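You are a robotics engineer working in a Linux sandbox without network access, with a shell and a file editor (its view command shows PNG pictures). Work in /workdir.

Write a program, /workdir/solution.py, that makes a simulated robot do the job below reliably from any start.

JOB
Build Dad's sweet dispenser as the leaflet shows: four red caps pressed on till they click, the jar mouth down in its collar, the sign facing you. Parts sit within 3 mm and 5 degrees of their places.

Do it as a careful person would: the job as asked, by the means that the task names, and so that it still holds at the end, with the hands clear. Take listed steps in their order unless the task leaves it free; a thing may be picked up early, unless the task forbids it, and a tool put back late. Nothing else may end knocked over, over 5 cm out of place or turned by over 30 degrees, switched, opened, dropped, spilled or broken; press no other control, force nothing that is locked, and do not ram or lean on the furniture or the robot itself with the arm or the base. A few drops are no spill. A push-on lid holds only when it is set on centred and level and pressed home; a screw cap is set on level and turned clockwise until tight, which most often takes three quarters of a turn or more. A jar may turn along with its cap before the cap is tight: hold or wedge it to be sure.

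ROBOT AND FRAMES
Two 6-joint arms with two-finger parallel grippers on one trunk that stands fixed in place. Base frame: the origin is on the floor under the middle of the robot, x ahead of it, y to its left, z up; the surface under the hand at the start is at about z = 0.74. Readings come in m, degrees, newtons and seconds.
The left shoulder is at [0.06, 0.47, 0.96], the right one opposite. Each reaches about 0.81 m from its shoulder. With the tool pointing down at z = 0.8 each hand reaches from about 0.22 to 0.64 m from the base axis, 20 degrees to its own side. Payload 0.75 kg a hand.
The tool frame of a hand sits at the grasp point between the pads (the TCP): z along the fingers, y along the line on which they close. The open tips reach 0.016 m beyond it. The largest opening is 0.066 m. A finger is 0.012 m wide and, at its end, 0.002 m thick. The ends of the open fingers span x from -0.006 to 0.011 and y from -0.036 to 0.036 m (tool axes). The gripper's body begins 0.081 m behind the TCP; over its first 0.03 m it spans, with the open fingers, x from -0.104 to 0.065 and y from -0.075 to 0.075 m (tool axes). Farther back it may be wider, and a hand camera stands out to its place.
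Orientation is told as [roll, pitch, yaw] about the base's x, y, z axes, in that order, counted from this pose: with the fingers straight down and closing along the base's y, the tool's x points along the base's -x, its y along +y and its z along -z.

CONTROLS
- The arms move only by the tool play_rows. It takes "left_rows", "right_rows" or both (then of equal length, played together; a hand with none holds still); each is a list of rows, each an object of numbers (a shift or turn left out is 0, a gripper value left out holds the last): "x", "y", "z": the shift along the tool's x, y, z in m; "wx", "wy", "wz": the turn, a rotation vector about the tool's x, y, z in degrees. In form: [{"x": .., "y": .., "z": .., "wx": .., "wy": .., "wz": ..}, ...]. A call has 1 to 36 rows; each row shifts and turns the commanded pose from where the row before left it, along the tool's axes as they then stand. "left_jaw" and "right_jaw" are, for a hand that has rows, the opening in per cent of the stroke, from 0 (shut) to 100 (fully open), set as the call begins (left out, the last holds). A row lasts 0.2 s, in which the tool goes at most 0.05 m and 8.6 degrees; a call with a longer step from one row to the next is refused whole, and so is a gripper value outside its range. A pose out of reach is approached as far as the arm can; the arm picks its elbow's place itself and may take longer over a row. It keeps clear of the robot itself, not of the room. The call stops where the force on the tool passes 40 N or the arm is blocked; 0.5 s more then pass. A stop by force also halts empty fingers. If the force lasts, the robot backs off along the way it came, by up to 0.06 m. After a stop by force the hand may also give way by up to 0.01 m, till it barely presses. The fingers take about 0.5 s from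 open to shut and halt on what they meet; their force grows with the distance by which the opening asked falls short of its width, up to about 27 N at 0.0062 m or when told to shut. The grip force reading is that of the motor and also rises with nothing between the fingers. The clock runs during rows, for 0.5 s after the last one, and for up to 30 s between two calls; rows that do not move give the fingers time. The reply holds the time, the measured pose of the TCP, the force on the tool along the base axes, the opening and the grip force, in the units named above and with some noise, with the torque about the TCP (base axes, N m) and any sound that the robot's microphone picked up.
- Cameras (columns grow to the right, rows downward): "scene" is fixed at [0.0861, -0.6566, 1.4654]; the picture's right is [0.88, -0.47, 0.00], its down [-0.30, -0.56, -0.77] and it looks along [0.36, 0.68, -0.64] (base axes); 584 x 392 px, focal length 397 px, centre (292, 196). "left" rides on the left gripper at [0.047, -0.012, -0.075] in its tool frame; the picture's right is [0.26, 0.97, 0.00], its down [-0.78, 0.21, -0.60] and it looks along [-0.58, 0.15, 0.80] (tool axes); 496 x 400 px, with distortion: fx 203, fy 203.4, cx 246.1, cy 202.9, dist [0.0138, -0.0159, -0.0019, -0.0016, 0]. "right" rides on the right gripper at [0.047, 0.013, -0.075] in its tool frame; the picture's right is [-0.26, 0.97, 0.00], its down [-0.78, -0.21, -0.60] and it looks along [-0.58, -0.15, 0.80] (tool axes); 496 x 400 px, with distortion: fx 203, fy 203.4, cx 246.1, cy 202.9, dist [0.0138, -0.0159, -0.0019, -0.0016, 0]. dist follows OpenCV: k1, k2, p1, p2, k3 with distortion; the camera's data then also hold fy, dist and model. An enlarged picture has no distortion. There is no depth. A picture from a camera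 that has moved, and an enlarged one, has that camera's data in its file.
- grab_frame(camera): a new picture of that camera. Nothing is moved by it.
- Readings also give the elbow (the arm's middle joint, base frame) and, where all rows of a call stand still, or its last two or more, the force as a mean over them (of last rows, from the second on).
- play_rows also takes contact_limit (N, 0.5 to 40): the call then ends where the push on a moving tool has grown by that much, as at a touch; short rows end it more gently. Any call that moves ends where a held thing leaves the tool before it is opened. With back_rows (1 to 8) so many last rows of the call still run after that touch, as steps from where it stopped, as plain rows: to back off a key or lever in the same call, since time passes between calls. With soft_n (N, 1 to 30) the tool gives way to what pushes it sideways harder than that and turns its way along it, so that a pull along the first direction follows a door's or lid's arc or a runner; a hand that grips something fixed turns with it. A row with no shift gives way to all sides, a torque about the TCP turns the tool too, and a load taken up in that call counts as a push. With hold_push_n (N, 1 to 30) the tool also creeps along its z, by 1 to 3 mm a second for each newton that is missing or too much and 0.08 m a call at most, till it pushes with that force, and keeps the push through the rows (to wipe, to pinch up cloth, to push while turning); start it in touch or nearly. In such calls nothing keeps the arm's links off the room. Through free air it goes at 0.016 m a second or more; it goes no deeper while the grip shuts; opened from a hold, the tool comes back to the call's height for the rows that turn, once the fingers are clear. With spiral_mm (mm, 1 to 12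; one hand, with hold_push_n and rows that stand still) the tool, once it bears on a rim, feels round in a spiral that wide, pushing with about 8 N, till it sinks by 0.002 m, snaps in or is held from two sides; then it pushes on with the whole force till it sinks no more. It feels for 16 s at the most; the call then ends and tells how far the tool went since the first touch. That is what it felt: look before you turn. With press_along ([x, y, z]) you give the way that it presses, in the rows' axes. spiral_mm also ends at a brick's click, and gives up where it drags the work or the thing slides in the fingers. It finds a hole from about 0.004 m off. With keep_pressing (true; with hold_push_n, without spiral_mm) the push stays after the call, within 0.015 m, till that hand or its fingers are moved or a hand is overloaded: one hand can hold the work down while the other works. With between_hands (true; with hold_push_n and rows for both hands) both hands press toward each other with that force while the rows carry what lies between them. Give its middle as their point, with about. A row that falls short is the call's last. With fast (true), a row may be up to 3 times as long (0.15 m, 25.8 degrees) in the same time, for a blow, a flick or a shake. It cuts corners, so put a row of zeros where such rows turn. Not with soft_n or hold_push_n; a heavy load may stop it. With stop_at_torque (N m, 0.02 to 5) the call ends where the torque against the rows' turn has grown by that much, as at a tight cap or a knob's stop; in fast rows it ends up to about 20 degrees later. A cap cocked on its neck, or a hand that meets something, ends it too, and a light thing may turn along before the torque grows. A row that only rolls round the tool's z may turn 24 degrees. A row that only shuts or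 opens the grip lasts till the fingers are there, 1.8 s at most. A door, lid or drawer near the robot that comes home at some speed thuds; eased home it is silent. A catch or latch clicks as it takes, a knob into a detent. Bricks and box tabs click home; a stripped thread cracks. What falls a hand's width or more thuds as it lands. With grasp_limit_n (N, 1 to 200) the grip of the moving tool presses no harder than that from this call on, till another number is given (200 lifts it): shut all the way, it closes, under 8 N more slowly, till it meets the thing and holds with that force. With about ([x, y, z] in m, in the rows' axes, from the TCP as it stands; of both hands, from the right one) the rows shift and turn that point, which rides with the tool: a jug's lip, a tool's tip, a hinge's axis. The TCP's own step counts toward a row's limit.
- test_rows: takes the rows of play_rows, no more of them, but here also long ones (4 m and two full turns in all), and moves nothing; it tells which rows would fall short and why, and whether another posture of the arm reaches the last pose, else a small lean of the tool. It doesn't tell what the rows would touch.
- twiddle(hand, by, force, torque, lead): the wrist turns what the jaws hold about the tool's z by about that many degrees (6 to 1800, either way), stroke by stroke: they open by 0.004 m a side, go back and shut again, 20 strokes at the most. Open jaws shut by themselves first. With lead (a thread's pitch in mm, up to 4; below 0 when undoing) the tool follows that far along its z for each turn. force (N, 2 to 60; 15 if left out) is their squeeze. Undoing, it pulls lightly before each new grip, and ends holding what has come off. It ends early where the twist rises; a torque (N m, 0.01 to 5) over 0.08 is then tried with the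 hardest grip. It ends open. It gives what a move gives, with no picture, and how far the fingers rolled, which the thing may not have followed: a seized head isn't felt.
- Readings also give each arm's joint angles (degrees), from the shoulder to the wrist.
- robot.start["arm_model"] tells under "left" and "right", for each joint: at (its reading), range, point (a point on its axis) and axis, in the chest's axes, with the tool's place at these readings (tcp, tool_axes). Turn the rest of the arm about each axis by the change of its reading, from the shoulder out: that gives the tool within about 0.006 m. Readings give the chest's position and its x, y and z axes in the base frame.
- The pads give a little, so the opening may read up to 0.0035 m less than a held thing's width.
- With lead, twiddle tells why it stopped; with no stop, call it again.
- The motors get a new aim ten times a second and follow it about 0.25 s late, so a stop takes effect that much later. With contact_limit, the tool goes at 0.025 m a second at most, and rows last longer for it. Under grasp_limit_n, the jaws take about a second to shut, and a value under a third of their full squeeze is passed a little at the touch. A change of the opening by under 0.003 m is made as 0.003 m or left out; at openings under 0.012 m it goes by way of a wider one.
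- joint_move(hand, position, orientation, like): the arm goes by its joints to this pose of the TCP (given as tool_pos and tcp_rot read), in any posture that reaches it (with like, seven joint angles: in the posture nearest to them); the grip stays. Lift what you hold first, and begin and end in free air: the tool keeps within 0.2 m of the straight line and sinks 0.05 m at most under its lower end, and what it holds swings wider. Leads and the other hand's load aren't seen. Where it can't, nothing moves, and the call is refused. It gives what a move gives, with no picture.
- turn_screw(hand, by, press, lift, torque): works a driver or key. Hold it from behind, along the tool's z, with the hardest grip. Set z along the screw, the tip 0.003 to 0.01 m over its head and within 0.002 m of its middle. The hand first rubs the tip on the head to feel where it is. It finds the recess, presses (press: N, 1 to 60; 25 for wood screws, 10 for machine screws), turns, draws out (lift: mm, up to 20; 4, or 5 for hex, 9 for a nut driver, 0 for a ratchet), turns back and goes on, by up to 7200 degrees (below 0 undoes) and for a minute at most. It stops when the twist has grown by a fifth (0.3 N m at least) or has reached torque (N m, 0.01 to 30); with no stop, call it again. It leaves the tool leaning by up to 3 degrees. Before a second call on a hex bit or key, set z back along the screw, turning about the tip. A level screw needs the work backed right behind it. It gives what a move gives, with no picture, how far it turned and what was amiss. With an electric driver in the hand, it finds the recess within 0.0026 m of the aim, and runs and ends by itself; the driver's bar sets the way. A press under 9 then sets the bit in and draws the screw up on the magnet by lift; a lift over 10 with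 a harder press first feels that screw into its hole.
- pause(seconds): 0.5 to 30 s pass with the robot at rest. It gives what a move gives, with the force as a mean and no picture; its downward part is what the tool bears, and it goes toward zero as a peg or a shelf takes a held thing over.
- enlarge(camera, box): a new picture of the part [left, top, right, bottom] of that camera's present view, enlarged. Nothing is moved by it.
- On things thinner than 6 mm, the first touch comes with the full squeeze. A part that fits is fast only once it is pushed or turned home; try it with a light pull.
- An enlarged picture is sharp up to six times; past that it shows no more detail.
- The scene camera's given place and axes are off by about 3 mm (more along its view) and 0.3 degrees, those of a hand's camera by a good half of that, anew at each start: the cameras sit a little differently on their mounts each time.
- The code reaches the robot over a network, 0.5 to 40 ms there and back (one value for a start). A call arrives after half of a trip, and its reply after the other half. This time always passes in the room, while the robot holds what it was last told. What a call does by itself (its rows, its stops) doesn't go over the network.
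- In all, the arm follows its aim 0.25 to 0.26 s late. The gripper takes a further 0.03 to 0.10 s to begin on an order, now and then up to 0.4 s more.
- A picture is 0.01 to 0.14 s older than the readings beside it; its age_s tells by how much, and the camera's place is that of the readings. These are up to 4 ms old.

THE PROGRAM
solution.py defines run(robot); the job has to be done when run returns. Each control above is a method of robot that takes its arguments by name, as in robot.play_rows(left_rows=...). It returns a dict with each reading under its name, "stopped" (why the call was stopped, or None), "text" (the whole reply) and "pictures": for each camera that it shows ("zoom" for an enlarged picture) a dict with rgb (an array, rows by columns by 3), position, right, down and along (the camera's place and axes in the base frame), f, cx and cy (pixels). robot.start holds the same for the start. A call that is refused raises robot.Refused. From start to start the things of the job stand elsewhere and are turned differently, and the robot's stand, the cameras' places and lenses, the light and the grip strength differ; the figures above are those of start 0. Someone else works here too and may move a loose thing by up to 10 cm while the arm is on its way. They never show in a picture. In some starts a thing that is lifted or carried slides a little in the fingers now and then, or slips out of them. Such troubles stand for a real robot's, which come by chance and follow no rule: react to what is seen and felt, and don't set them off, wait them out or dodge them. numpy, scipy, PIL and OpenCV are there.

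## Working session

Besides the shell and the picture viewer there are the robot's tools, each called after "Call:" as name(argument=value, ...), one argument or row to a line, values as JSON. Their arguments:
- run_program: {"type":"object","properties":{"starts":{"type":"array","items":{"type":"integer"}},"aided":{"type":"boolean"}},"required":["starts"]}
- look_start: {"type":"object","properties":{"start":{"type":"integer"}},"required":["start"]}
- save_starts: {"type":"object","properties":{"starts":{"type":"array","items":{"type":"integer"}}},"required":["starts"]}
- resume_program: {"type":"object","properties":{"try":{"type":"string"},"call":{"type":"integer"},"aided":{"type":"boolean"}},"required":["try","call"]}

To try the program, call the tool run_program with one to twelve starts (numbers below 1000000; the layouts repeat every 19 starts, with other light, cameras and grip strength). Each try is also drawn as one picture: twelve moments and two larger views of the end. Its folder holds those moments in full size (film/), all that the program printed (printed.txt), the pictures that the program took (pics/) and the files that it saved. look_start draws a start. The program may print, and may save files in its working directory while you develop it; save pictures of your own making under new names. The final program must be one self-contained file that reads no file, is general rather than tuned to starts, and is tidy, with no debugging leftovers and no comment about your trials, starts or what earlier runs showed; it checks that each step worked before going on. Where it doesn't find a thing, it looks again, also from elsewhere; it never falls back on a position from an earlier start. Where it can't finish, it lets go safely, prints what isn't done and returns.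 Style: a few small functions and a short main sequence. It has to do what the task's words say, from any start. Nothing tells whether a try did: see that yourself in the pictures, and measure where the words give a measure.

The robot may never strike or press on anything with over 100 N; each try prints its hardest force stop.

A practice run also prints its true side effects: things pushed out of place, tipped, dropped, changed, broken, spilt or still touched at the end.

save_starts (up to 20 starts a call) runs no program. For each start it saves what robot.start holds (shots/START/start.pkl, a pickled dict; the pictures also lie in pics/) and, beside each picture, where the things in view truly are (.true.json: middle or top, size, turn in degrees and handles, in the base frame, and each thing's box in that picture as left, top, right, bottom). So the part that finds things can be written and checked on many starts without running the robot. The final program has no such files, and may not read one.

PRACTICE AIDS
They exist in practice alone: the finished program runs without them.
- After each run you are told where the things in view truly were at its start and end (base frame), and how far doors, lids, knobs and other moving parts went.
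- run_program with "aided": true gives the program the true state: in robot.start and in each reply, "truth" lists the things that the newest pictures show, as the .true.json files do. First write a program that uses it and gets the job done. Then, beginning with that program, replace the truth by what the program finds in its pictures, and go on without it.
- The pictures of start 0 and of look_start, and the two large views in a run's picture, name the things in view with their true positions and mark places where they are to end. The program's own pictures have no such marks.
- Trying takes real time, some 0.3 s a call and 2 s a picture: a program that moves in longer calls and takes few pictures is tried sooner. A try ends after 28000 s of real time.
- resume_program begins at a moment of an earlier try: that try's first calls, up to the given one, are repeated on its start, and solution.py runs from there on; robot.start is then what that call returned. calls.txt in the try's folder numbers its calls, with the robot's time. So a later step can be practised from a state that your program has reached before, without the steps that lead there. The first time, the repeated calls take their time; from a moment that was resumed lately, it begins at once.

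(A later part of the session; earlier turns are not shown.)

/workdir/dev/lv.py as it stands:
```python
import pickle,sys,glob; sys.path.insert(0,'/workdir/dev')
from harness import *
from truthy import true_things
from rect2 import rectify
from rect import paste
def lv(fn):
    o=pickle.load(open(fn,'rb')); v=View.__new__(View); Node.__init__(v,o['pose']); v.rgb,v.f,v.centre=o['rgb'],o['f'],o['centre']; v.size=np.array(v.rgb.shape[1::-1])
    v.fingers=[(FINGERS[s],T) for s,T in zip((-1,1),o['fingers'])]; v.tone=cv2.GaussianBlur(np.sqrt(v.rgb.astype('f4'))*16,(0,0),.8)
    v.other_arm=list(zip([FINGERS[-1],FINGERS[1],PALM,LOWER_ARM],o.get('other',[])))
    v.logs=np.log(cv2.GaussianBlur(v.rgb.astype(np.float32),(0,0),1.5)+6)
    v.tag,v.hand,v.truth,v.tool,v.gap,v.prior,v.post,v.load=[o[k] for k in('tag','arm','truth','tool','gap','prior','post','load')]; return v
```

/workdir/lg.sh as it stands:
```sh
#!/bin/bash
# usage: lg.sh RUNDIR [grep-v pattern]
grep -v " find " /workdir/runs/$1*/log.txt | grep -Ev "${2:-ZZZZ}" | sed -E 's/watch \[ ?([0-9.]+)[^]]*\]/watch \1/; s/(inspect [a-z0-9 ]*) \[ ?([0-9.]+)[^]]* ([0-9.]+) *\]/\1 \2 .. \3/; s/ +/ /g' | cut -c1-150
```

Call:
run_program(
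  starts=[76,78,80,82,84,86,88,93],
)

```text
start 76: the program ran to its end; ended at 2032 s after 992 calls; force stops 0; side effects: none; picture: runs/043_start76/film.png
truly, at the start (base frame, m): oak dispenser base middle [0.556, 0.034, 0.759], turned -95.0 degrees; sweet chute middle [0.545, 0.225, 0.765], turned -90.0 degrees; grooved side board middle [0.545, 0.34, 0.816], turned -90.0 degrees; grooved side board middle [0.545, 0.41, 0.816], turned -90.0 degrees; dosing drum middle [0.399, 0.258, 0.773], turned -90.0 degrees; dispenser panel middle [0.57, -0.27, 0.78], turned -91.0 degrees; acrylic pane middle [0.567, -0.362, 0.78], turned -91.0 degrees; collared top plate middle [0.385, -0.237, 0.759], turned -4.0 degrees; upturned glass jar middle [0.375, -0.371, 0.793], turned 89.0 degrees; sweet dish middle [0.382, 0.488, 0.749], turned -94.0 degrees; chalkboard sign middle [0.572, -0.178, 0.773], turned -91.0 degrees; dowel cap middle [0.502, -0.16, 0.754], turned -91.0 degrees; dowel cap middle [0.457, -0.304, 0.754], turned 67.0 degrees; dowel cap middle [0.501, -0.22, 0.754], turned -91.0 degrees; dowel cap middle [0.476, -0.351, 0.754], turned 119.0 degrees; woodwork tray middle [0.475, 0.31, 0.759], turned -90.0 degrees
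truly, at the end (base frame, m): oak dispenser base middle [0.365, 0.008, 0.759], turned -91.0 degrees; sweet chute middle [0.39, 0.008, 0.789], turned -91.0 degrees; grooved side board middle [0.39, 0.042, 0.824], turned -91.0 degrees; grooved side board middle [0.389, -0.026, 0.824], turned 89.0 degrees; dosing drum middle [0.39, 0.0, 0.844], turned -91.0 degrees; dispenser panel middle [0.423, 0.008, 0.84], turned -91.0 degrees; acrylic pane middle [0.356, 0.009, 0.84], turned 89.0 degrees; collared top plate middle [0.389, 0.009, 0.883], turned 89.0 degrees; upturned glass jar middle [0.389, 0.01, 0.929], turned 89.0 degrees; sweet dish middle [0.314, 0.009, 0.774], turned 146.0 degrees; chalkboard sign middle [0.3, -0.056, 0.783], turned -91.0 degrees; dowel cap middle [0.409, -0.026, 0.89], turned 12.0 degrees; dowel cap middle [0.369, -0.025, 0.89], turned -49.0 degrees; dowel cap middle [0.37, 0.043, 0.89], turned -14.0 degrees; woodwork tray middle [0.474, 0.31, 0.759], turned -90.0 degrees

start 78: the program ran to its end; ended at 1417 s after 751 calls; force stops 0; side effects: none; picture: runs/043_start78/film.png
truly, at the start (base frame, m): oak dispenser base middle [0.479, -0.019, 0.759], turned -100.0 degrees; sweet chute middle [0.497, 0.184, 0.765], turned -90.0 degrees; grooved side board middle [0.496, 0.299, 0.816], turned -90.0 degrees; grooved side board middle [0.496, 0.369, 0.816], turned -90.0 degrees; dosing drum middle [0.351, 0.216, 0.773], turned -90.0 degrees; dispenser panel middle [0.528, -0.329, 0.78], turned -93.0 degrees; acrylic pane middle [0.523, -0.421, 0.78], turned -93.0 degrees; collared top plate middle [0.365, -0.25, 0.759], turned -73.0 degrees; upturned glass jar middle [0.323, -0.439, 0.793], turned 107.0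 degrees; sweet dish middle [0.332, 0.445, 0.749], turned -95.0 degrees; chalkboard sign middle [0.532, -0.237, 0.773], turned -93.0 degrees; dowel cap middle [0.463, -0.218, 0.754], turned -93.0 degrees; dowel cap middle [0.431, -0.351, 0.754], turned -120.0 degrees; dowel cap middle [0.46, -0.278, 0.754], turned -93.0 degrees; dowel cap middle [0.391, -0.383, 0.754], turned 55.0 degrees; woodwork tray middle [0.426, 0.269, 0.759], turned -90.0 degrees
truly, at the end (base frame, m): oak dispenser base middle [0.37, 0.005, 0.759], turned -92.0 degrees; sweet chute middle [0.396, 0.004, 0.789], turned -92.0 degrees; grooved side board middle [0.394, -0.03, 0.824], turned 88.0 degrees; grooved side board middle [0.396, 0.038, 0.824], turned -92.0 degrees; dosing drum middle [0.395, -0.003, 0.844], turned -91.0 degrees; dispenser panel middle [0.429, 0.004, 0.84], turned 88.0 degrees; acrylic pane middle [0.361, 0.005, 0.84], turned 88.0 degrees; collared top plate middle [0.394, 0.005, 0.883], turned 88.0 degrees; upturned glass jar middle [0.393, 0.006, 0.929], turned 88.0 degrees; sweet dish middle [0.32, 0.005, 0.774], turned -37.0 degrees; chalkboard sign middle [0.307, -0.059, 0.783], turned -92.0 degrees; dowel cap middle [0.374, -0.029, 0.89], turned -7.0 degrees; dowel cap middle [0.414, -0.03, 0.89], turned -139.0 degrees; fittings tray middle [0.423, -0.324, 0.751], turned -93.0 degrees; woodwork tray middle [0.424, 0.268, 0.759], turned -90.0 degrees

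start 80: the program ran to its end; ended at 1648 s after 816 calls; force stops 0; side effects: none; picture: runs/043_start80/film.png
truly, at the start (base frame, m): oak dispenser base middle [0.437, -0.026, 0.759], turned -87.0 degrees; sweet chute middle [0.445, 0.175, 0.765], turned -90.0 degrees; grooved side board middle [0.445, 0.29, 0.816], turned -90.0 degrees; grooved side board middle [0.445, 0.36, 0.816], turned -90.0 degrees; dosing drum middle [0.299, 0.207, 0.773], turned -90.0 degrees; dispenser panel middle [0.481, -0.32, 0.78], turned -91.0 degrees; acrylic pane middle [0.478, -0.412, 0.78], turned -91.0 degrees; collared top plate middle [0.334, -0.226, 0.759], turned 161.0 degrees; upturned glass jar middle [0.292, -0.331, 0.793], turned 111.0 degrees; sweet dish middle [0.3, 0.355, 0.755], turned -90.0 degrees; chalkboard sign middle [0.483, -0.228, 0.773], turned -91.0 degrees; dowel cap middle [0.414, -0.211, 0.754], turned -91.0 degrees; dowel cap middle [0.383, -0.38, 0.754], turned 8.0 degrees; dowel cap middle [0.412, -0.271, 0.754], turned -91.0 degrees; dowel cap middle [0.393, -0.325, 0.754], turned -37.0 degrees; woodwork tray middle [0.375, 0.26, 0.759], turned -90.0 degrees
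truly, at the end (base frame, m): oak dispenser base middle [0.367, -0.002, 0.759], turned -90.0 degrees; sweet chute middle [0.393, -0.002, 0.789], turned -90.0 degrees; grooved side board middle [0.392, -0.036, 0.824], turned 90.0 degrees; grooved side board middle [0.393, 0.032, 0.824], turned -91.0 degrees; dosing drum middle [0.392, -0.009, 0.844], turned -91.0 degrees; dispenser panel middle [0.426, -0.003, 0.84], turned 89.0 degrees; acrylic pane middle [0.358, -0.002, 0.84], turned 90.0 degrees; collared top plate middle [0.393, -0.003, 0.883], turned -91.0 degrees; upturned glass jar middle [0.391, -0.003, 0.929], turned 89.0 degrees; sweet dish middle [0.318, -0.002, 0.774], turned -14.0 degrees; chalkboard sign middle [0.305, -0.068, 0.783], turned -90.0 degrees; dowel cap middle [0.412, -0.037, 0.89], turned 29.0 degrees; dowel cap middle [0.372, -0.036, 0.89], turned -81.0 degrees; dowel cap middle [0.373, 0.032, 0.89], turned -153.0 degrees; fittings tray middle [0.376, -0.318, 0.751], turned -92.0 degrees; woodwork tray middle [0.372, 0.26, 0.759], turned -90.0 degrees

start 82: the program ran to its end; ended at 1714 s after 838 calls; force stops 0; side effects: none; picture: runs/043_start82/film.png
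truly, at the start (base frame, m): oak dispenser base middle [0.484, 0.076, 0.759], turned -87.0 degrees; sweet chute middle [0.495, 0.275, 0.765], turned -90.0 degrees; grooved side board middle [0.495, 0.39, 0.816], turned -90.0 degrees; grooved side board middle [0.495, 0.46, 0.816], turned -90.0 degrees; dosing drum middle [0.349, 0.308, 0.773], turned -90.0 degrees; dispenser panel middle [0.53, -0.22, 0.78], turned -90.0 degrees; acrylic pane middle [0.53, -0.312, 0.78], turned -90.0 degrees; collared top plate middle [0.35, -0.14, 0.759], turned -90.0 degrees; upturned glass jar middle [0.308, -0.236, 0.793], turned 68.0 degrees; sweet dish middle [0.35, 0.455, 0.755], turned -90.0 degrees; chalkboard sign middle [0.53, -0.128, 0.773], turned -90.0 degrees; dowel cap middle [0.46, -0.112, 0.754], turned -90.0 degrees; dowel cap middle [0.403, -0.216, 0.754], turned -48.0 degrees; dowel cap middle [0.46, -0.172, 0.754], turned -90.0 degrees; dowel cap middle [0.406, -0.292, 0.754], turned -173.0 degrees; woodwork tray middle [0.425, 0.36, 0.759], turned -90.0 degrees
truly, at the end (base frame, m): oak dispenser base middle [0.359, 0.04, 0.759], turned -89.0 degrees; sweet chute middle [0.385, 0.041, 0.789], turned -88.0 degrees; grooved side board middle [0.384, 0.075, 0.824], turned -89.0 degrees; grooved side board middle [0.385, 0.007, 0.824], turned 91.0 degrees; dosing drum middle [0.385, 0.034, 0.844], turned -88.0 degrees; dispenser panel middle [0.418, 0.041, 0.84], turned -89.0 degrees; acrylic pane middle [0.351, 0.04, 0.84], turned -89.0 degrees; collared top plate middle [0.385, 0.041, 0.883], turned -89.0 degrees; upturned glass jar middle [0.385, 0.042, 0.929], turned 91.0 degrees; sweet dish middle [0.308, 0.04, 0.774], turned -29.0 degrees; chalkboard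 sign middle [0.299, -0.027, 0.783], turned -89.0 degrees; dowel cap middle [0.405, 0.007, 0.89], turned -7.0 degrees; woodwork tray middle [0.423, 0.36, 0.759], turned -90.0 degrees

start 84: the program ran to its end; ended at 1554 s after 776 calls; force stops 0; side effects: none; picture: runs/043_start84/film.png
truly, at the start (base frame, m): oak dispenser base middle [0.47, 0.083, 0.759], turned -90.0 degrees; sweet chute middle [0.495, 0.275, 0.765], turned -90.0 degrees; grooved side board middle [0.495, 0.39, 0.816], turned -90.0 degrees; grooved side board middle [0.495, 0.46, 0.816], turned -90.0 degrees; dosing drum middle [0.349, 0.308, 0.773], turned -90.0 degrees; dispenser panel middle [0.53, -0.22, 0.78], turned -90.0 degrees; acrylic pane middle [0.53, -0.312, 0.78], turned -90.0 degrees; collared top plate middle [0.35, -0.14, 0.759], turned -90.0 degrees; upturned glass jar middle [0.346, -0.312, 0.793], turned 76.0 degrees; sweet dish middle [0.383, 0.466, 0.755], turned -174.0 degrees; chalkboard sign middle [0.53, -0.128, 0.773], turned -90.0 degrees; dowel cap middle [0.46, -0.112, 0.754], turned -90.0 degrees; dowel cap middle [0.418, -0.199, 0.754], turned -15.0 degrees; dowel cap middle [0.46, -0.172, 0.754], turned -90.0 degrees; dowel cap middle [0.455, -0.261, 0.754], turned 8.0 degrees; woodwork tray middle [0.425, 0.36, 0.759], turned -90.0 degrees
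truly, at the end (base frame, m): oak dispenser base middle [0.36, 0.041, 0.759], turned -90.0 degrees; sweet chute middle [0.386, 0.04, 0.789], turned -90.0 degrees; grooved side board middle [0.385, 0.006, 0.824], turned 90.0 degrees; grooved side board middle [0.385, 0.075, 0.824], turned -90.0 degrees; dosing drum middle [0.385, 0.032, 0.844], turned -90.0 degrees; acrylic pane middle [0.351, 0.041, 0.84], turned -90.0 degrees; collared top plate middle [0.386, 0.041, 0.883], turned -90.0 degrees; upturned glass jar middle [0.386, 0.042, 0.929], turned 0.0 degrees; sweet dish middle [0.31, 0.04, 0.774], turned 21.0 degrees; chalkboard sign middle [0.298, -0.026, 0.783], turned -90.0 degrees; dowel cap middle [0.365, 0.007, 0.89], turned -16.0 degrees; dowel cap middle [0.405, 0.006, 0.89], turned 13.0 degrees; dowel cap middle [0.365, 0.075, 0.89], turned -125.0 degrees; woodwork tray middle [0.423, 0.36, 0.759], turned -90.0 degrees

start 86: the program ran to its end; ended at 1893 s after 896 calls; force stops 0; side effects: none; picture: runs/043_start86/film.png
truly, at the start (base frame, m): oak dispenser base middle [0.604, -0.049, 0.759], turned -93.0 degrees; sweet chute middle [0.598, 0.178, 0.765], turned -88.0 degrees; grooved side board middle [0.595, 0.293, 0.816], turned -88.0 degrees; grooved side board middle [0.593, 0.363, 0.816], turned -88.0 degrees; dosing drum middle [0.451, 0.207, 0.773], turned -88.0 degrees; dispenser panel middle [0.63, -0.32, 0.78], turned -90.0 degrees; acrylic pane middle [0.63, -0.412, 0.78], turned -90.0 degrees; collared top plate middle [0.45, -0.24, 0.759], turned -90.0 degrees; upturned glass jar middle [0.454, -0.411, 0.793], turned 96.0 degrees; sweet dish middle [0.453, 0.324, 0.755], turned -139.0 degrees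; chalkboard sign middle [0.63, -0.228, 0.773], turned -90.0 degrees; dowel cap middle [0.56, -0.212, 0.754], turned -90.0 degrees; dowel cap middle [0.486, -0.32, 0.754], turned -112.0 degrees; dowel cap middle [0.56, -0.272, 0.754], turned -90.0 degrees; dowel cap middle [0.523, -0.356, 0.754], turned 116.0 degrees; woodwork tray middle [0.525, 0.261, 0.759], turned -88.0 degrees
truly, at the end (base frame, m): oak dispenser base middle [0.416, -0.008, 0.759], turned -89.0 degrees; sweet chute middle [0.442, -0.008, 0.789], turned -89.0 degrees; grooved side board middle [0.441, 0.027, 0.824], turned -89.0 degrees; grooved side board middle [0.442, -0.041, 0.824], turned 91.0 degrees; dosing drum middle [0.442, -0.015, 0.844], turned -89.0 degrees; acrylic pane middle [0.408, -0.008, 0.84], turned -89.0 degrees; collared top plate middle [0.442, -0.007, 0.883], turned 91.0 degrees; upturned glass jar middle [0.443, -0.006, 0.929], turned 92.0 degrees; sweet dish middle [0.365, -0.01, 0.774], turned 73.0 degrees; chalkboard sign middle [0.356, -0.075, 0.783], turned -89.0 degrees; dowel cap middle [0.422, -0.042, 0.89], turned -42.0 degrees; dowel cap middle [0.421, 0.026, 0.89], turned 115.0 degrees; dowel cap middle [0.462, -0.041, 0.89], turned 27.0 degrees; dowel cap middle [0.461, 0.027, 0.89], turned -66.0 degrees

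start 88: the program ran to its end; ended at 1452 s after 755 calls; force stops 0; side effects: none; picture: runs/043_start88/film.png
truly, at the start (base frame, m): oak dispenser base middle [0.514, 0.015, 0.759], turned -94.0 degrees; sweet chute middle [0.495, 0.225, 0.765], turned -90.0 degrees; grooved side board middle [0.495, 0.34, 0.816], turned -90.0 degrees; grooved side board middle [0.495, 0.41, 0.816], turned -90.0 degrees; dosing drum middle [0.349, 0.257, 0.773], turned -90.0 degrees; dispenser panel middle [0.524, -0.275, 0.78], turned -89.0 degrees; acrylic pane middle [0.526, -0.367, 0.78], turned -89.0 degrees; collared top plate middle [0.335, -0.23, 0.759], turned 86.0 degrees; upturned glass jar middle [0.304, -0.333, 0.793], turned -69.0 degrees; sweet dish middle [0.35, 0.405, 0.755], turned -90.0 degrees; chalkboard sign middle [0.523, -0.183, 0.773], turned -89.0 degrees; dowel cap middle [0.452, -0.169, 0.754], turned -89.0 degrees; dowel cap middle [0.44, -0.285, 0.754], turned -62.0 degrees; dowel cap middle [0.453, -0.229, 0.754], turned -89.0 degrees; dowel cap middle [0.387, -0.306, 0.754], turned -75.0 degrees; fittings tray middle [0.419, -0.277, 0.751], turned -89.0 degrees
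truly, at the end (base frame, m): oak dispenser base middle [0.36, 0.016, 0.759], turned -89.0 degrees; sweet chute middle [0.386, 0.016, 0.789], turned -89.0 degrees; grooved side board middle [0.385, 0.05, 0.824], turned -89.0 degrees; grooved side board middle [0.386, -0.017, 0.824], turned 91.0 degrees; dosing drum middle [0.386, 0.01, 0.844], turned -89.0 degrees; dispenser panel middle [0.419, 0.017, 0.84], turned -90.0 degrees; acrylic pane middle [0.351, 0.016, 0.84], turned 91.0 degrees; collared top plate middle [0.385, 0.016, 0.883], turned -89.0 degrees; upturned glass jar middle [0.384, 0.017, 0.929], turned -90.0 degrees; sweet dish middle [0.308, 0.015, 0.774], turned -165.0 degrees; chalkboard sign middle [0.299, -0.05, 0.783], turned -89.0 degrees; dowel cap middle [0.365, 0.05, 0.89], turned 150.0 degrees; dowel cap middle [0.366, -0.018, 0.89], turned -172.0 degrees; dowel cap middle [0.405, 0.051, 0.89], turned 163.0 degrees; dowel cap middle [0.406, -0.017, 0.89], turned -136.0 degrees; woodwork tray middle [0.425, 0.31, 0.759], turned -90.0 degrees

start 93: the program ran to its end; ended at 1532 s after 785 calls; force stops 0; side effects: none; picture: runs/043_start93/film.png
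truly, at the start (base frame, m): oak dispenser base middle [0.557, -0.095, 0.759], turned -92.0 degrees; sweet chute middle [0.545, 0.125, 0.765], turned -90.0 degrees; grooved side board middle [0.545, 0.24, 0.816], turned -90.0 degrees; grooved side board middle [0.545, 0.31, 0.816], turned -90.0 degrees; dosing drum middle [0.399, 0.158, 0.773], turned -90.0 degrees; dispenser panel middle [0.576, -0.37, 0.78], turned -91.0 degrees; collared top plate middle [0.398, -0.287, 0.759], turned -91.0 degrees; upturned glass jar middle [0.385, -0.442, 0.793], turned -91.0 degrees; sweet dish middle [0.42, 0.29, 0.755], turned 16.0 degrees; chalkboard sign middle [0.578, -0.278, 0.773], turned -91.0 degrees; dowel cap middle [0.508, -0.261, 0.754], turned -91.0 degrees; dowel cap middle [0.481, -0.453, 0.754], turned -58.0 degrees; dowel cap middle [0.507, -0.321, 0.754], turned -91.0 degrees; dowel cap middle [0.437, -0.45, 0.754], turned 71.0 degrees; fittings tray middle [0.471, -0.369, 0.751], turned -91.0 degrees; woodwork tray middle [0.475, 0.21, 0.759], turned -90.0 degrees
truly, at the end (base frame, m): oak dispenser base middle [0.36, -0.05, 0.759], turned -91.0 degrees; sweet chute middle [0.386, -0.05, 0.789], turned -91.0 degrees; grooved side board middle [0.385, -0.084, 0.824], turned 89.0 degrees; grooved side board middle [0.386, -0.016, 0.824], turned -91.0 degrees; dosing drum middle [0.385, -0.058, 0.844], turned -91.0 degrees; dispenser panel middle [0.419, -0.05, 0.84], turned -91.0 degrees; acrylic pane middle [0.352, -0.049, 0.84], turned 89.0 degrees; collared top plate middle [0.385, -0.05, 0.883], turned 89.0 degrees; upturned glass jar middle [0.384, -0.049, 0.929], turned -90.0 degrees; sweet dish middle [0.309, -0.05, 0.774], turned -45.0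 degrees; chalkboard sign middle [0.297, -0.115, 0.783], turned -91.0 degrees; dowel cap middle [0.365, -0.084, 0.89], turned 71.0 degrees; dowel cap middle [0.406, -0.016, 0.89], turned -148.0 degrees; dowel cap middle [0.366, -0.016, 0.89], turned -139.0 degrees; dowel cap middle [0.405, -0.084, 0.89], turned 20.0 degrees; fittings tray middle [0.472, -0.368, 0.751], turned -91.0 degrees
```

```bash
cd /workdir && python3 sm.py 043; ls runs/043_start76
```

```text
043_start76 dragL che#95Lv rid#139Lv led#183Lv drm#225Lv ace#283Rv bal#334Rv toe#382Rv ca1#426Rv{snap} ca2#468R*v ca2#509Lv{snap} ca3#553Rv{snap} ca4#598Rv{snap} jar#640Rvvvvvvv <#776 jar does not go in> jar#783R*v jar#806R(slid #819 3,6)vvv dih#901Lv sin#941Rv DONE
043_start78 dragR che#75Lv rid#117Lv led#169Lv drm#212Lvv ace#286Rv bal#332Rv toe#378Rv ca1#422Rv{snap} ca2#469Rv{snap} ca3#504Rv{snap} ca4#552R <#555 cap 4 is not where it was> ca4#568Rv{snap} jar#612Rv dih#658Lv sin#702Rv DONE
043_start80 dragR che#73Lv rid#114Lvvvvv <#189 right side board does not go in> rid#196L*v rid#213Rv led#255Lv drm#297Lv ace#362Rv bal#412Rv toe#459Rv ca1#506Rv{snap} ca2#554Rv{snap} ca3#596Rv{snap} ca4#640Rv{snap} jar#680Rv dih#719Lv sin#766Rv DONE
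043_start82 dragL che#78Lv rid#123Lv led#174Lv drm#217Lv ace#274Rv bal#323Rv toe#375Lv ca1#421R*v ca1#452Lv{snap} ca2#492R*v ca2#519Lv{snap} ca3#570Rv{snap} ca4#611Rv{snap} jar#656R <#666 right arm was stopped: stopped in row 6 (right hand): held t> jar#680Rv dih#719L(slid #733 5,2)vv sin#789Rv DONE
043_start84 dragL che#79Lv rid#122Lv led#164Lv drm#208Lv ace#266Rv bal#311Rv toe#359Lv ca1#406R*v ca1#434Lv{snap} ca2#480R*v ca2#507Lv{snap} ca3#552Rv{snap} ca4#599Rv{snap} jar#641Rv dih#685Lv sin#728Rv DONE
043_start86 dragRdragR che#96Lv rid#138L*v rid#166Rv led#213Lv drm#259Lv ace#320Rv bal#369Rv toe#412Rv ca1#458R* <#462 cap 1 is not where it was> ca1#475Rvvv <#506 cap 1 does not go in> ca1#513R*v ca1#534R*v ca1#564Lv{snap} ca2#609R*v ca2#640Lv{snap} ca3#683Rv{snap} ca4#724Rv{snap} jar#766Rv dih#804Lv sin#843Rv DONE
043_start88 dragL che#88Lv rid#135Lv led#183Lv drm#228Lv ace#283Rv bal#328Rv toe#373Rv ca1#416Rv{snap} ca2#461R*v ca2#488Lv{snap} ca3#534Rv{snap} ca4#576Rv{snap} jar#615Rv dih#658Lv sin#703Rv DONE
043_start93 dragR che#84Lv rid#127L*v rid#165Rv led#205L(slid #219 5,1)v drm#250L*v drm#287Rv ace#343Rv bal#389Rv toe#435Rv ca1#475Rv{snap} ca2#520Rv{snap} ca3#563Rv{snap} ca4#602Rv{snap} jar#647Rv dih#689Lv sin#734Rv DONE
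calls.txt
film
film.png
log.txt
moves.txt
pics
printed.txt
solution.py
state_acrylic_pane.pkl
state_back_panel.pkl
state_base.pkl
state_cap_1.pkl
state_cap_2.pkl
state_cap_3.pkl
state_cap_4.pkl
state_chute.pkl
state_dish.pkl
state_drum.pkl
state_jar.pkl
state_left_side_board.pkl
state_right_side_board.pkl
state_sign.pkl
state_survey.pkl
state_top_plate.pkl
v
```

View /workdir/runs/043_start76/film.png

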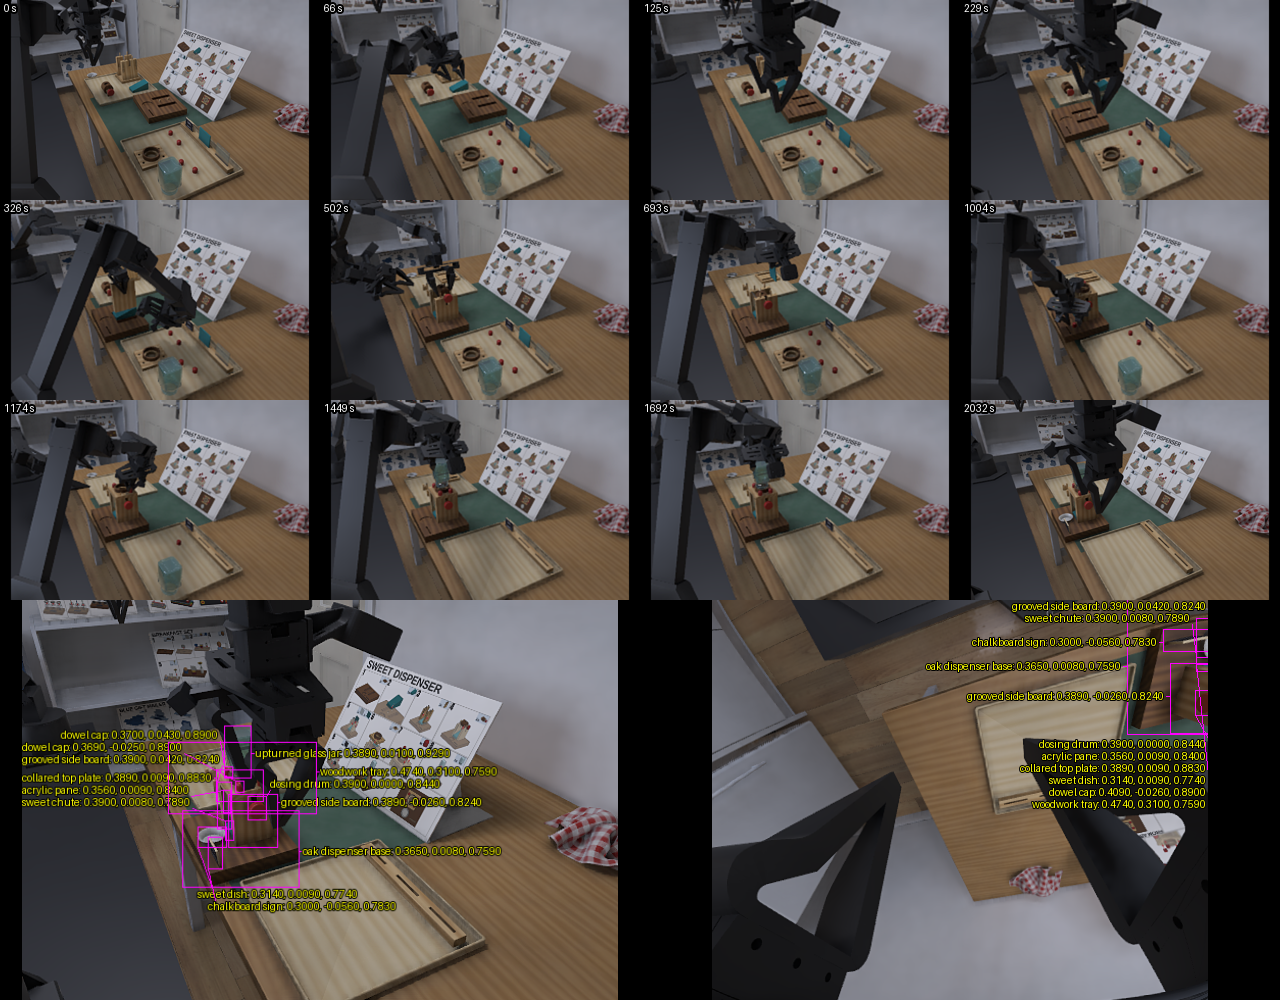

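```bash
cd /workdir && cat cl.sh; ./cl.sh 043_start82 656 700 "align|creep" | cut -c1-170; grep "^#66[0-9]" runs/043_start82/moves.txt | cut -c1-90; echo; ./cl.sh 043_start76 640 700 "align" | cut -c1-150
```

```text
#!/bin/bash
# compact log: cl.sh RUN [from] [to] ; creeps on one line
./lg.sh $1 "${4:-align|lower| gap}" | awk -v a=${2:-0} -v b=${3:-99999} '{n=substr($1,2)+0; if($1 ~ /^#/) cur=n} cur<a||cur>b{next} /creep/{gsub(/[\[\]]/," "); printf "%s|%.0f,%.0f,%s ",$3,$4,$5,$6; c=1; next} {if(c) print ""; c=0; print}' | sed -E 's/-0\.? /0 /g; s/-0,/0,/g; s/\. / /g'
#656 plan jar right True 4.8 [ 0 -9.4 80.5 -104.1 -104.1 -37.9]
#660 look jar 8.7 [0 1.2 -0.2 -0.2 0 -0.8]
#663 grasp jar [ 0.5 0.9 0 0 -0.2 -0.4]
#664 gap 53.6 54 [-0.1 -0.1 -0.4]
#666 STUCK the right arm was stopped: stopped in row 6 (right hand): the held thing left the tool; the commanded pose is now the measured one
#680 plan jar right True 5.0 [ -9.4 0 80.5 169.1 0 61.6]
#683 look jar 8.2 [ 0.4 1.1 0 0 0.6 -0.8]
#686 grasp jar [ 0.3 -0.5 0.1 0 0 0.3]
#687 gap 53.6 54 [0.2 0.1 0 ]
#692 in hand [8.4] [ 0.9 -0.5 -0.6 0.3 -1.6 -0.1]
#692 watch 2 6.9 [ 1.1 -0.2 -1.1 -0.7 -2 -0.6] at [-5.5 0 20.4 -0.4 3.6 0 ] rise 22.1
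#693 lower 26.0 [-1.7 -0.1 29.8 -0.4 0 0.4]
#695 in hand [8.9] [ 0 0.1 0.1 -0.4 0.4 -0.2]
#695 watch 2 6.7 [ 0 0.1 0 -0.5 0.5 -0.2] at [-1.9 -1.1 29.6 -0.9 -0.6 0.4] rise 30.2
#661 r rows 7 want [-22.3   5.5 -24.2] miss [-2.6 -0.  -0.4] dq [ 0.2 -0.4  0.7 -0.1 -0.4 
#662 r rows 5 want [-11.4   5.6 -17.7] miss [-1.   0.6  0.7] dq [ 0.2 -0.2  0.1 -0.1 -0.1 
#663 r rows 4 want [-3.1  1.1 -6. ] miss [0.  0.9 0.3] dq [ 0.2 -0.1 -0.1 -0.  -0.  -0.2] 
#664 r rows 3 want [-0.1  0.1  0.1] miss [-0.1 -0.1 -0.4] dq [-0.  -0.   0.1  0.  -0.1  0.
#665 r rows 9 want [ 0.  0. 35.] miss [0.6 0.5 2.5] dq [ 0.  -0.4 -0.   0.   0.  -0.5] lag
#666 r rows 26 want [ 8.2  3.7 76.6] miss [0. 0. 0.] dq [0. 0. 0. 0. 0. 0.] lag [0. 0. 0. 
#667 r rows 3 want [0. 0. 0.] miss [ 0.8 -0.3 -0.9] dq [-0.  -0.   0.  -0.2 -0.3  0. ] lag
#668 r rows 3 want [0. 0. 0.] miss [ 0.  -0.8 -0.4] dq [-0.   0.   0.  -0.2  0.   0.4] lag
#669 r rows 4 want [ 0.  0. -0.] miss [-0.2 -1.6 -0.3] dq [-0.   0.  -0.  -0.4  0.2  0. ] 

#640 plan jar right True 3.9 [ 0 8.1 82 110.4 -110.4 29.6]
#643 look jar 7.9 [ 1.2 -0.6 -0.2 -0.2 0 -0.3]
#646 grasp jar [-0.8 0.4 -0.2 0.1 0.1 0.3]
#647 gap 53.6 54 [ 0.2 -0.6 -0.1]
#653 in hand [7.7 7.6 6.5 7.2 4.2 3.7 4 ] [ 0.6 -0.6 -1.1 -1.8 0.9 -1 ]
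#653 watch 2 6.6 [ 0.4 -0.7 -2 -1.9 -2.1 -0.8] at [ 2.9 8.1 29.5 3.4 1.2 0.3] rise 31.4
#654 lower 26.0 [-4.1 1 29.5 -0.2 0.4 -0.1]
#656 in hand [8.8] [-0.1 -0.1 -0.2 0 -0.8 -0.1]
#656 watch 2 6.7 [-0.1 -0.1 -0.4 0 -1.2 -0.2] at [-5.3 2 29.6 0.7 0.6 -0.4] rise 30.2
29.6|-5,2,29.6 26.3|-1,0,26.3 21.8|-2,0,21.8 15.6|1,1,15.6 14.8|1,1,15.4 13.7|0,1,13.7 12.9|0,0,13.7 12.1|0,-2,14 11.3|0,-1,14 10.5|0,-1,14.1 9.7|-2,-
#668 in hand [8.7] [ 0.1 -0.1 0 1.1 0.6 0.3]
#668 watch 2 6.8 [ 0.1 0 0.1 0.8 0.6 0.3] at [-1.7 -2.7 14.4 0 -1.6 0.1] rise 15.1
#671 lower 26.0 [ 4.5 -3 21.5 -0.2 -0.9 0.2]
#673 in hand [9.1] [-0.2 -0.2 0.2 0.2 -0.4 0 ]
#673 watch 2 7.0 [-0.1 -0.1 -0.1 0 -0.8 -0.1] at [ 3.8 -2.3 21.3 0.4 -0.7 -0.2] rise 21.7
21.3|4,-2,21.3 19.7|0,0,19.7 19.7|0,0,19.7 19.1|-1,1,19.1 19.7|1,0,19.7 18.5|1,-1,18.5 15.1|0,1,15.1 14.3|0,1,14.9 13.5|0,1,14.1 12.7|1,-1,13.6 11.9|0
#688 in hand [8.8] [-0.1 -0.2 0.4 0.7 0.5 0.3]
#688 watch 2 6.7 [-0.1 -0.1 0.1 0.4 -0.3 0.2] at [ 0.3 -0.8 13.2 1.7 -0.1 -0.4] rise 14.0
#691 lower 26.0 [ 1.2 0.5 20.3 0.1 -0.3 -0.1]
#693 in hand [8.6] [-0.1 -0.2 -0.1 1 -0.2 0.4]
#693 watch 2 7.0 [0 0 0.2 0.1 1 0.2] at [ 1.1 -0.1 20.7 -1.2 -0.3 0.1] rise 21.3
20.7|1,0,20.7 20.6|1,1,20.6 21.0|1,1,21 18.7|-1,0,18.7 15.5|0,0,15.5 15.6|0,0,15.6 14.8|0,0,15.5 14.0|0,0,15.5 
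```

```bash
cd /workdir && cat dev/zoom.py; ./cl.sh 043_start76 700 900 "align|in hand|lower" | cut -c1-260 | tail -32; ls runs/043_start76/v | awk -F. '$1>650 && $1<690' | grep jpg | tr '\n' ' '
```

```text
# zoom.py RUN part view... : crop round a part with its edges drawn
from lv import *
run,name=sys.argv[1:3]; ims=[]
kinds={p.name:p for p in leaflet_parts()}; kinds['base']=Thing('base',BASE)
for n in sys.argv[3:]:
    v=lv(glob.glob('/workdir/runs/%s*/v/%03d.pkl'%(run,int(n)))[0]); ts=[]
    for k,T in v.post.items():
        if k in kinds: kinds[k].put(T); ts.append(kinds[k])
    t=[t for t in ts if name in t.name][0]; px=v.project(apply(inv(v.pose),t.corners)); c=(px.min(0)+px.max(0))/2; r=max(np.ptp(px,axis=0).max()*.6,60); S=4
    o=overlay(v,[t],ts,S); raw=cv2.resize(np.clip(255*(v.rgb/255.)**.8,0,255).astype('u1'),None,fx=S,fy=S,interpolation=cv2.INTER_CUBIC)
    M=np.array([[1,0,-(c[0]-r)*S],[0,1,-(c[1]-r)*S]])*(440/(2*r*S))
    e=Edges(v,t,ts); e.measure(1.2); o=cv2.warpAffine(raw,M,(440,440),flags=cv2.INTER_AREA); o2=o.copy()
    for p,a in zip(e.pixels,e.support): cv2.circle(o2,tuple(np.round((M@np.r_[(p+.5)*S,1])*16).astype(int)),22,(0,255,0) if a>.5 else (255,0,255),-1,cv2.LINE_AA,4)
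    ims.append(np.vstack([o,o2]))
cv2.imwrite('/tmp/m.png',np.hstack(ims)[...,::-1])
14.0|0,0,15.5 13.2|1,1,14.1 12.4|-1,-1,13.7 11.6|1,-1,13.1 10.8|0,-1,13.1 10.0|1,0,13.2 9.2|0,-2,13.1 8.4|0,0,12.9 
#709 watch 2 6.7 [ 0 0 -0.1 0.2 -0.1 -0.1] at [ 0.7 -1.3 13.6 -0.3 -0.6 -0.6] rise 14.0
#714 watch 2 6.9 [-0.1 0 -0.2 -0.4 -0.8 -0.1] at [ 3.4 -1.7 21.1 0.5 0.1 0.4] rise 21.4
21.1|3,-2,21.1 20.8|1,1,20.8 21.1|1,0,21.1 21.9|-1,-1,21.9 19.6|-1,-1,19.8 17.0|0,0,17 16.0|0,0,16.7 15.2|-1,-1,16.8 14.0|1,1,14 13.2|0,1,13.9 12.4|0,1,13.6 11.6|0,-2,13.6 10.8|2,-1,13.8 10.0|-2,0,13.6 9.2|-1,-1,13.6 
#731 watch 2 6.8 [ 0.1 0.1 0.1 -0.2 0.8 0.2] at [-2 -2.3 13.3 0.4 0.7 0.4] rise 13.7
#736 watch 2 6.7 [-0.1 0 -0.2 0 -0.8 -0.3] at [-1 -1.2 24.9 0.3 0.6 0.1] rise 25.3
24.9|-1,-1,24.9 25.5|0,0,25.5 22.8|1,1,22.7 18.5|1,1,18.5 18.0|0,0,18 15.7|0,0,15.7 15.7|0,0,15.7 14.9|0,0,14.9 13.5|0,0,13.5 12.7|0,0,13.5 11.9|-1,0,13.7 11.1|0,-1,13.7 10.3|-1,-1,13.8 9.5|0,0,13.9 
#752 watch 2 6.8 [ 0.1 0 0.3 0.2 0.7 0.2] at [-0.3 -2.2 13.3 0.7 -0.7 -0.2] rise 13.9
#757 watch 2 6.7 [-0.1 0 -0.3 0.1 -0.6 0.1] at [ 1.6 -0.4 21.3 0.6 -0.7 -1.3] rise 21.8
21.3|2,0,21.3 21.9|0,0,21.9 21.3|0,0,21.3 21.0|0,0,21.1 19.0|0,0,19 16.7|0,0,16.7 16.3|0,1,16.3 14.9|1,1,14.9 13.6|1,1,13.6 12.8|1,1,13.5 12.0|-1,-1,13.8 11.2|-2,-1,14 10.4|-2,-1,14 9.6|1,0,13.7 
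#773 watch 2 6.7 [-0.1 -0.1 -0.1 0.5 -0.8 0 ] at [ 0.6 0.3 13.4 1.7 -0.9 0 ] rise 14.4
#776 STUCK the jar does not go in
#783 plan jar right False 9.0 [ -1.2 7.7 78.9 107.5 -107.9 33.9]
8.5|3,-4,8.5 7.1|2,0,7.1 6.1|1,1,6.1 4.2|0,1,4.2 3.3|-1,2,3.3 1.9|-1,2,1.9 1.1|-1,0,1.5 1.5|-1,0,1.5 1.5|-1,0,1.5 0.7|-1,0,1.5 1.5|-1,0,1.5 0.7|-1,0,1.4 -0.1|-1,0,1.4 -0.9|-1,0,1.3 -1.7|-1,0,1.3 -2.5|-1,0,1.3 -3.3|0,0,1.3 
#806 plan jar right True 3.7 [ 0 -8.1 82 -110.4 -110.4 -29.6]
#808 look jar 9.1 [-4 1.6 -0.1 0.3 -0.1 -1 ]
#812 grasp jar [ 1 -1 0.2 0.3 0.1 0.5]
#813 gap 53.6 54 [-0.2 2.1 0.3]
#819 watch 2 6.3 [-2.1 -1.1 -3.3 0.3 -6.4 -1.4] at [ 0.6 -18 33.1 -6.9 -0.4 2.1] rise 36.2
#822 watch 2 6.9 [-0.2 0.1 -0.3 -0.5 -0.8 -0.3] at [-0.3 -1.4 20.1 -0.9 -0.5 0.2] rise 20.7
20.1|0,-1,20.1 20.6|-1,0,20.6 20.4|-1,-1,20.4 19.1|0,0,19.1 17.3|0,0,17.3 16.6|1,0,16.6 16.5|1,1,16.6 15.7|1,0,15.7 14.9|1,0,15.4 14.1|-2,0,14.4 13.3|-2,0,14.4 12.5|1,0,14.1 11.7|2,2,14.5 10.9|0,0,13.9 10.1|0,0,13.9 9.3|0,0,14.1 
#839 watch 2 6.6 [-0.2 -0.1 0.4 0.1 0.3 0.2] at [ 0.1 0.3 13.3 -0.2 0.3 0.1] rise 13.5
#844 watch 2 6.7 [ 0.2 0 0.3 0 1.8 0.2] at [-0.7 3.5 26.7 2.3 0.1 0.4] rise 27.7
26.6|-1,4,26.7 26.3|0,2,26.3 26.1|1,2,26.1 22.6|0,0,23.9 17.4|-2,-1,17.4 16.2|0,0,18.2 14.9|0,-1,14.8 14.1|0,1,16 13.3|0,0,14.7 12.5|-1,-1,13.6 11.7|1,1,14.4 10.9|0,0,13.6 10.1|-1,0,13.5 9.3|-1,-1,12.9 8.5|0,1,13.5 
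#860 watch 2 6.9 [ 0.3 0.2 -0.3 -0.8 -1.1 -0.5] at [ 1.3 0.3 13.6 -0.2 -0.7 0.2] rise 14.0
#865 watch 2 6.8 [ 0.1 0 0.3 -0.5 1.7 0 ] at [ 1.6 3.1 25.1 2.4 -0.6 -0.7] rise 26.4
25.1|2,3,25.1 24.5|0,0,24.5 23.3|-1,0,23.3 20.7|0,0,20.7 18.6|0,0,18.6 17.5|0,0,18.3 15.5|0,-2,15.5 14.7|0,-2,15.1 13.9|0,2,14.6 13.1|0,-1,13.4 12.3|0,0,13.2 11.5|0,2,13.6 10.7|0,-1,12.7 9.9|1,0,10.2 
#880 watch 2 6.7 [ 0.1 0.4 -0.8 -1 -0.4 -0.3] at [ 2 -0.3 11 0.4 -0.6 0.2] rise 11.4
10.9|2,0,11 8.9|2,0,10.2 6.1|1,-2,8 3.5|1,0,6.4 2.3|-1,-1,4.1 1.5|0,0,3 0.7|0,1,2.7 -0.1|0,0,2.5 -0.9|0,1,2.5 -1.7|0,0,2.6 -2.5|0,0,2.5 -3.3|1,1,2.8 -4.1|0,0,2.5 -4.9|0,0,2.3 
#895 watch 2 6.7 [ 0.4 0.2 0 -0.3 -0.2 0 ] at [ 1.5 -0.3 2.5 -0.2 -0.1 0.4] rise 2.6
652.jpg 653.jpg 655.jpg 656.jpg 667.jpg 668.jpg 672.jpg 673.jpg 687.jpg 688.jpg 
```

```bash
cd /workdir && python3 dev/zoom.py 043_start76 jar 687 688 708 709
```

```text
(no output)
```

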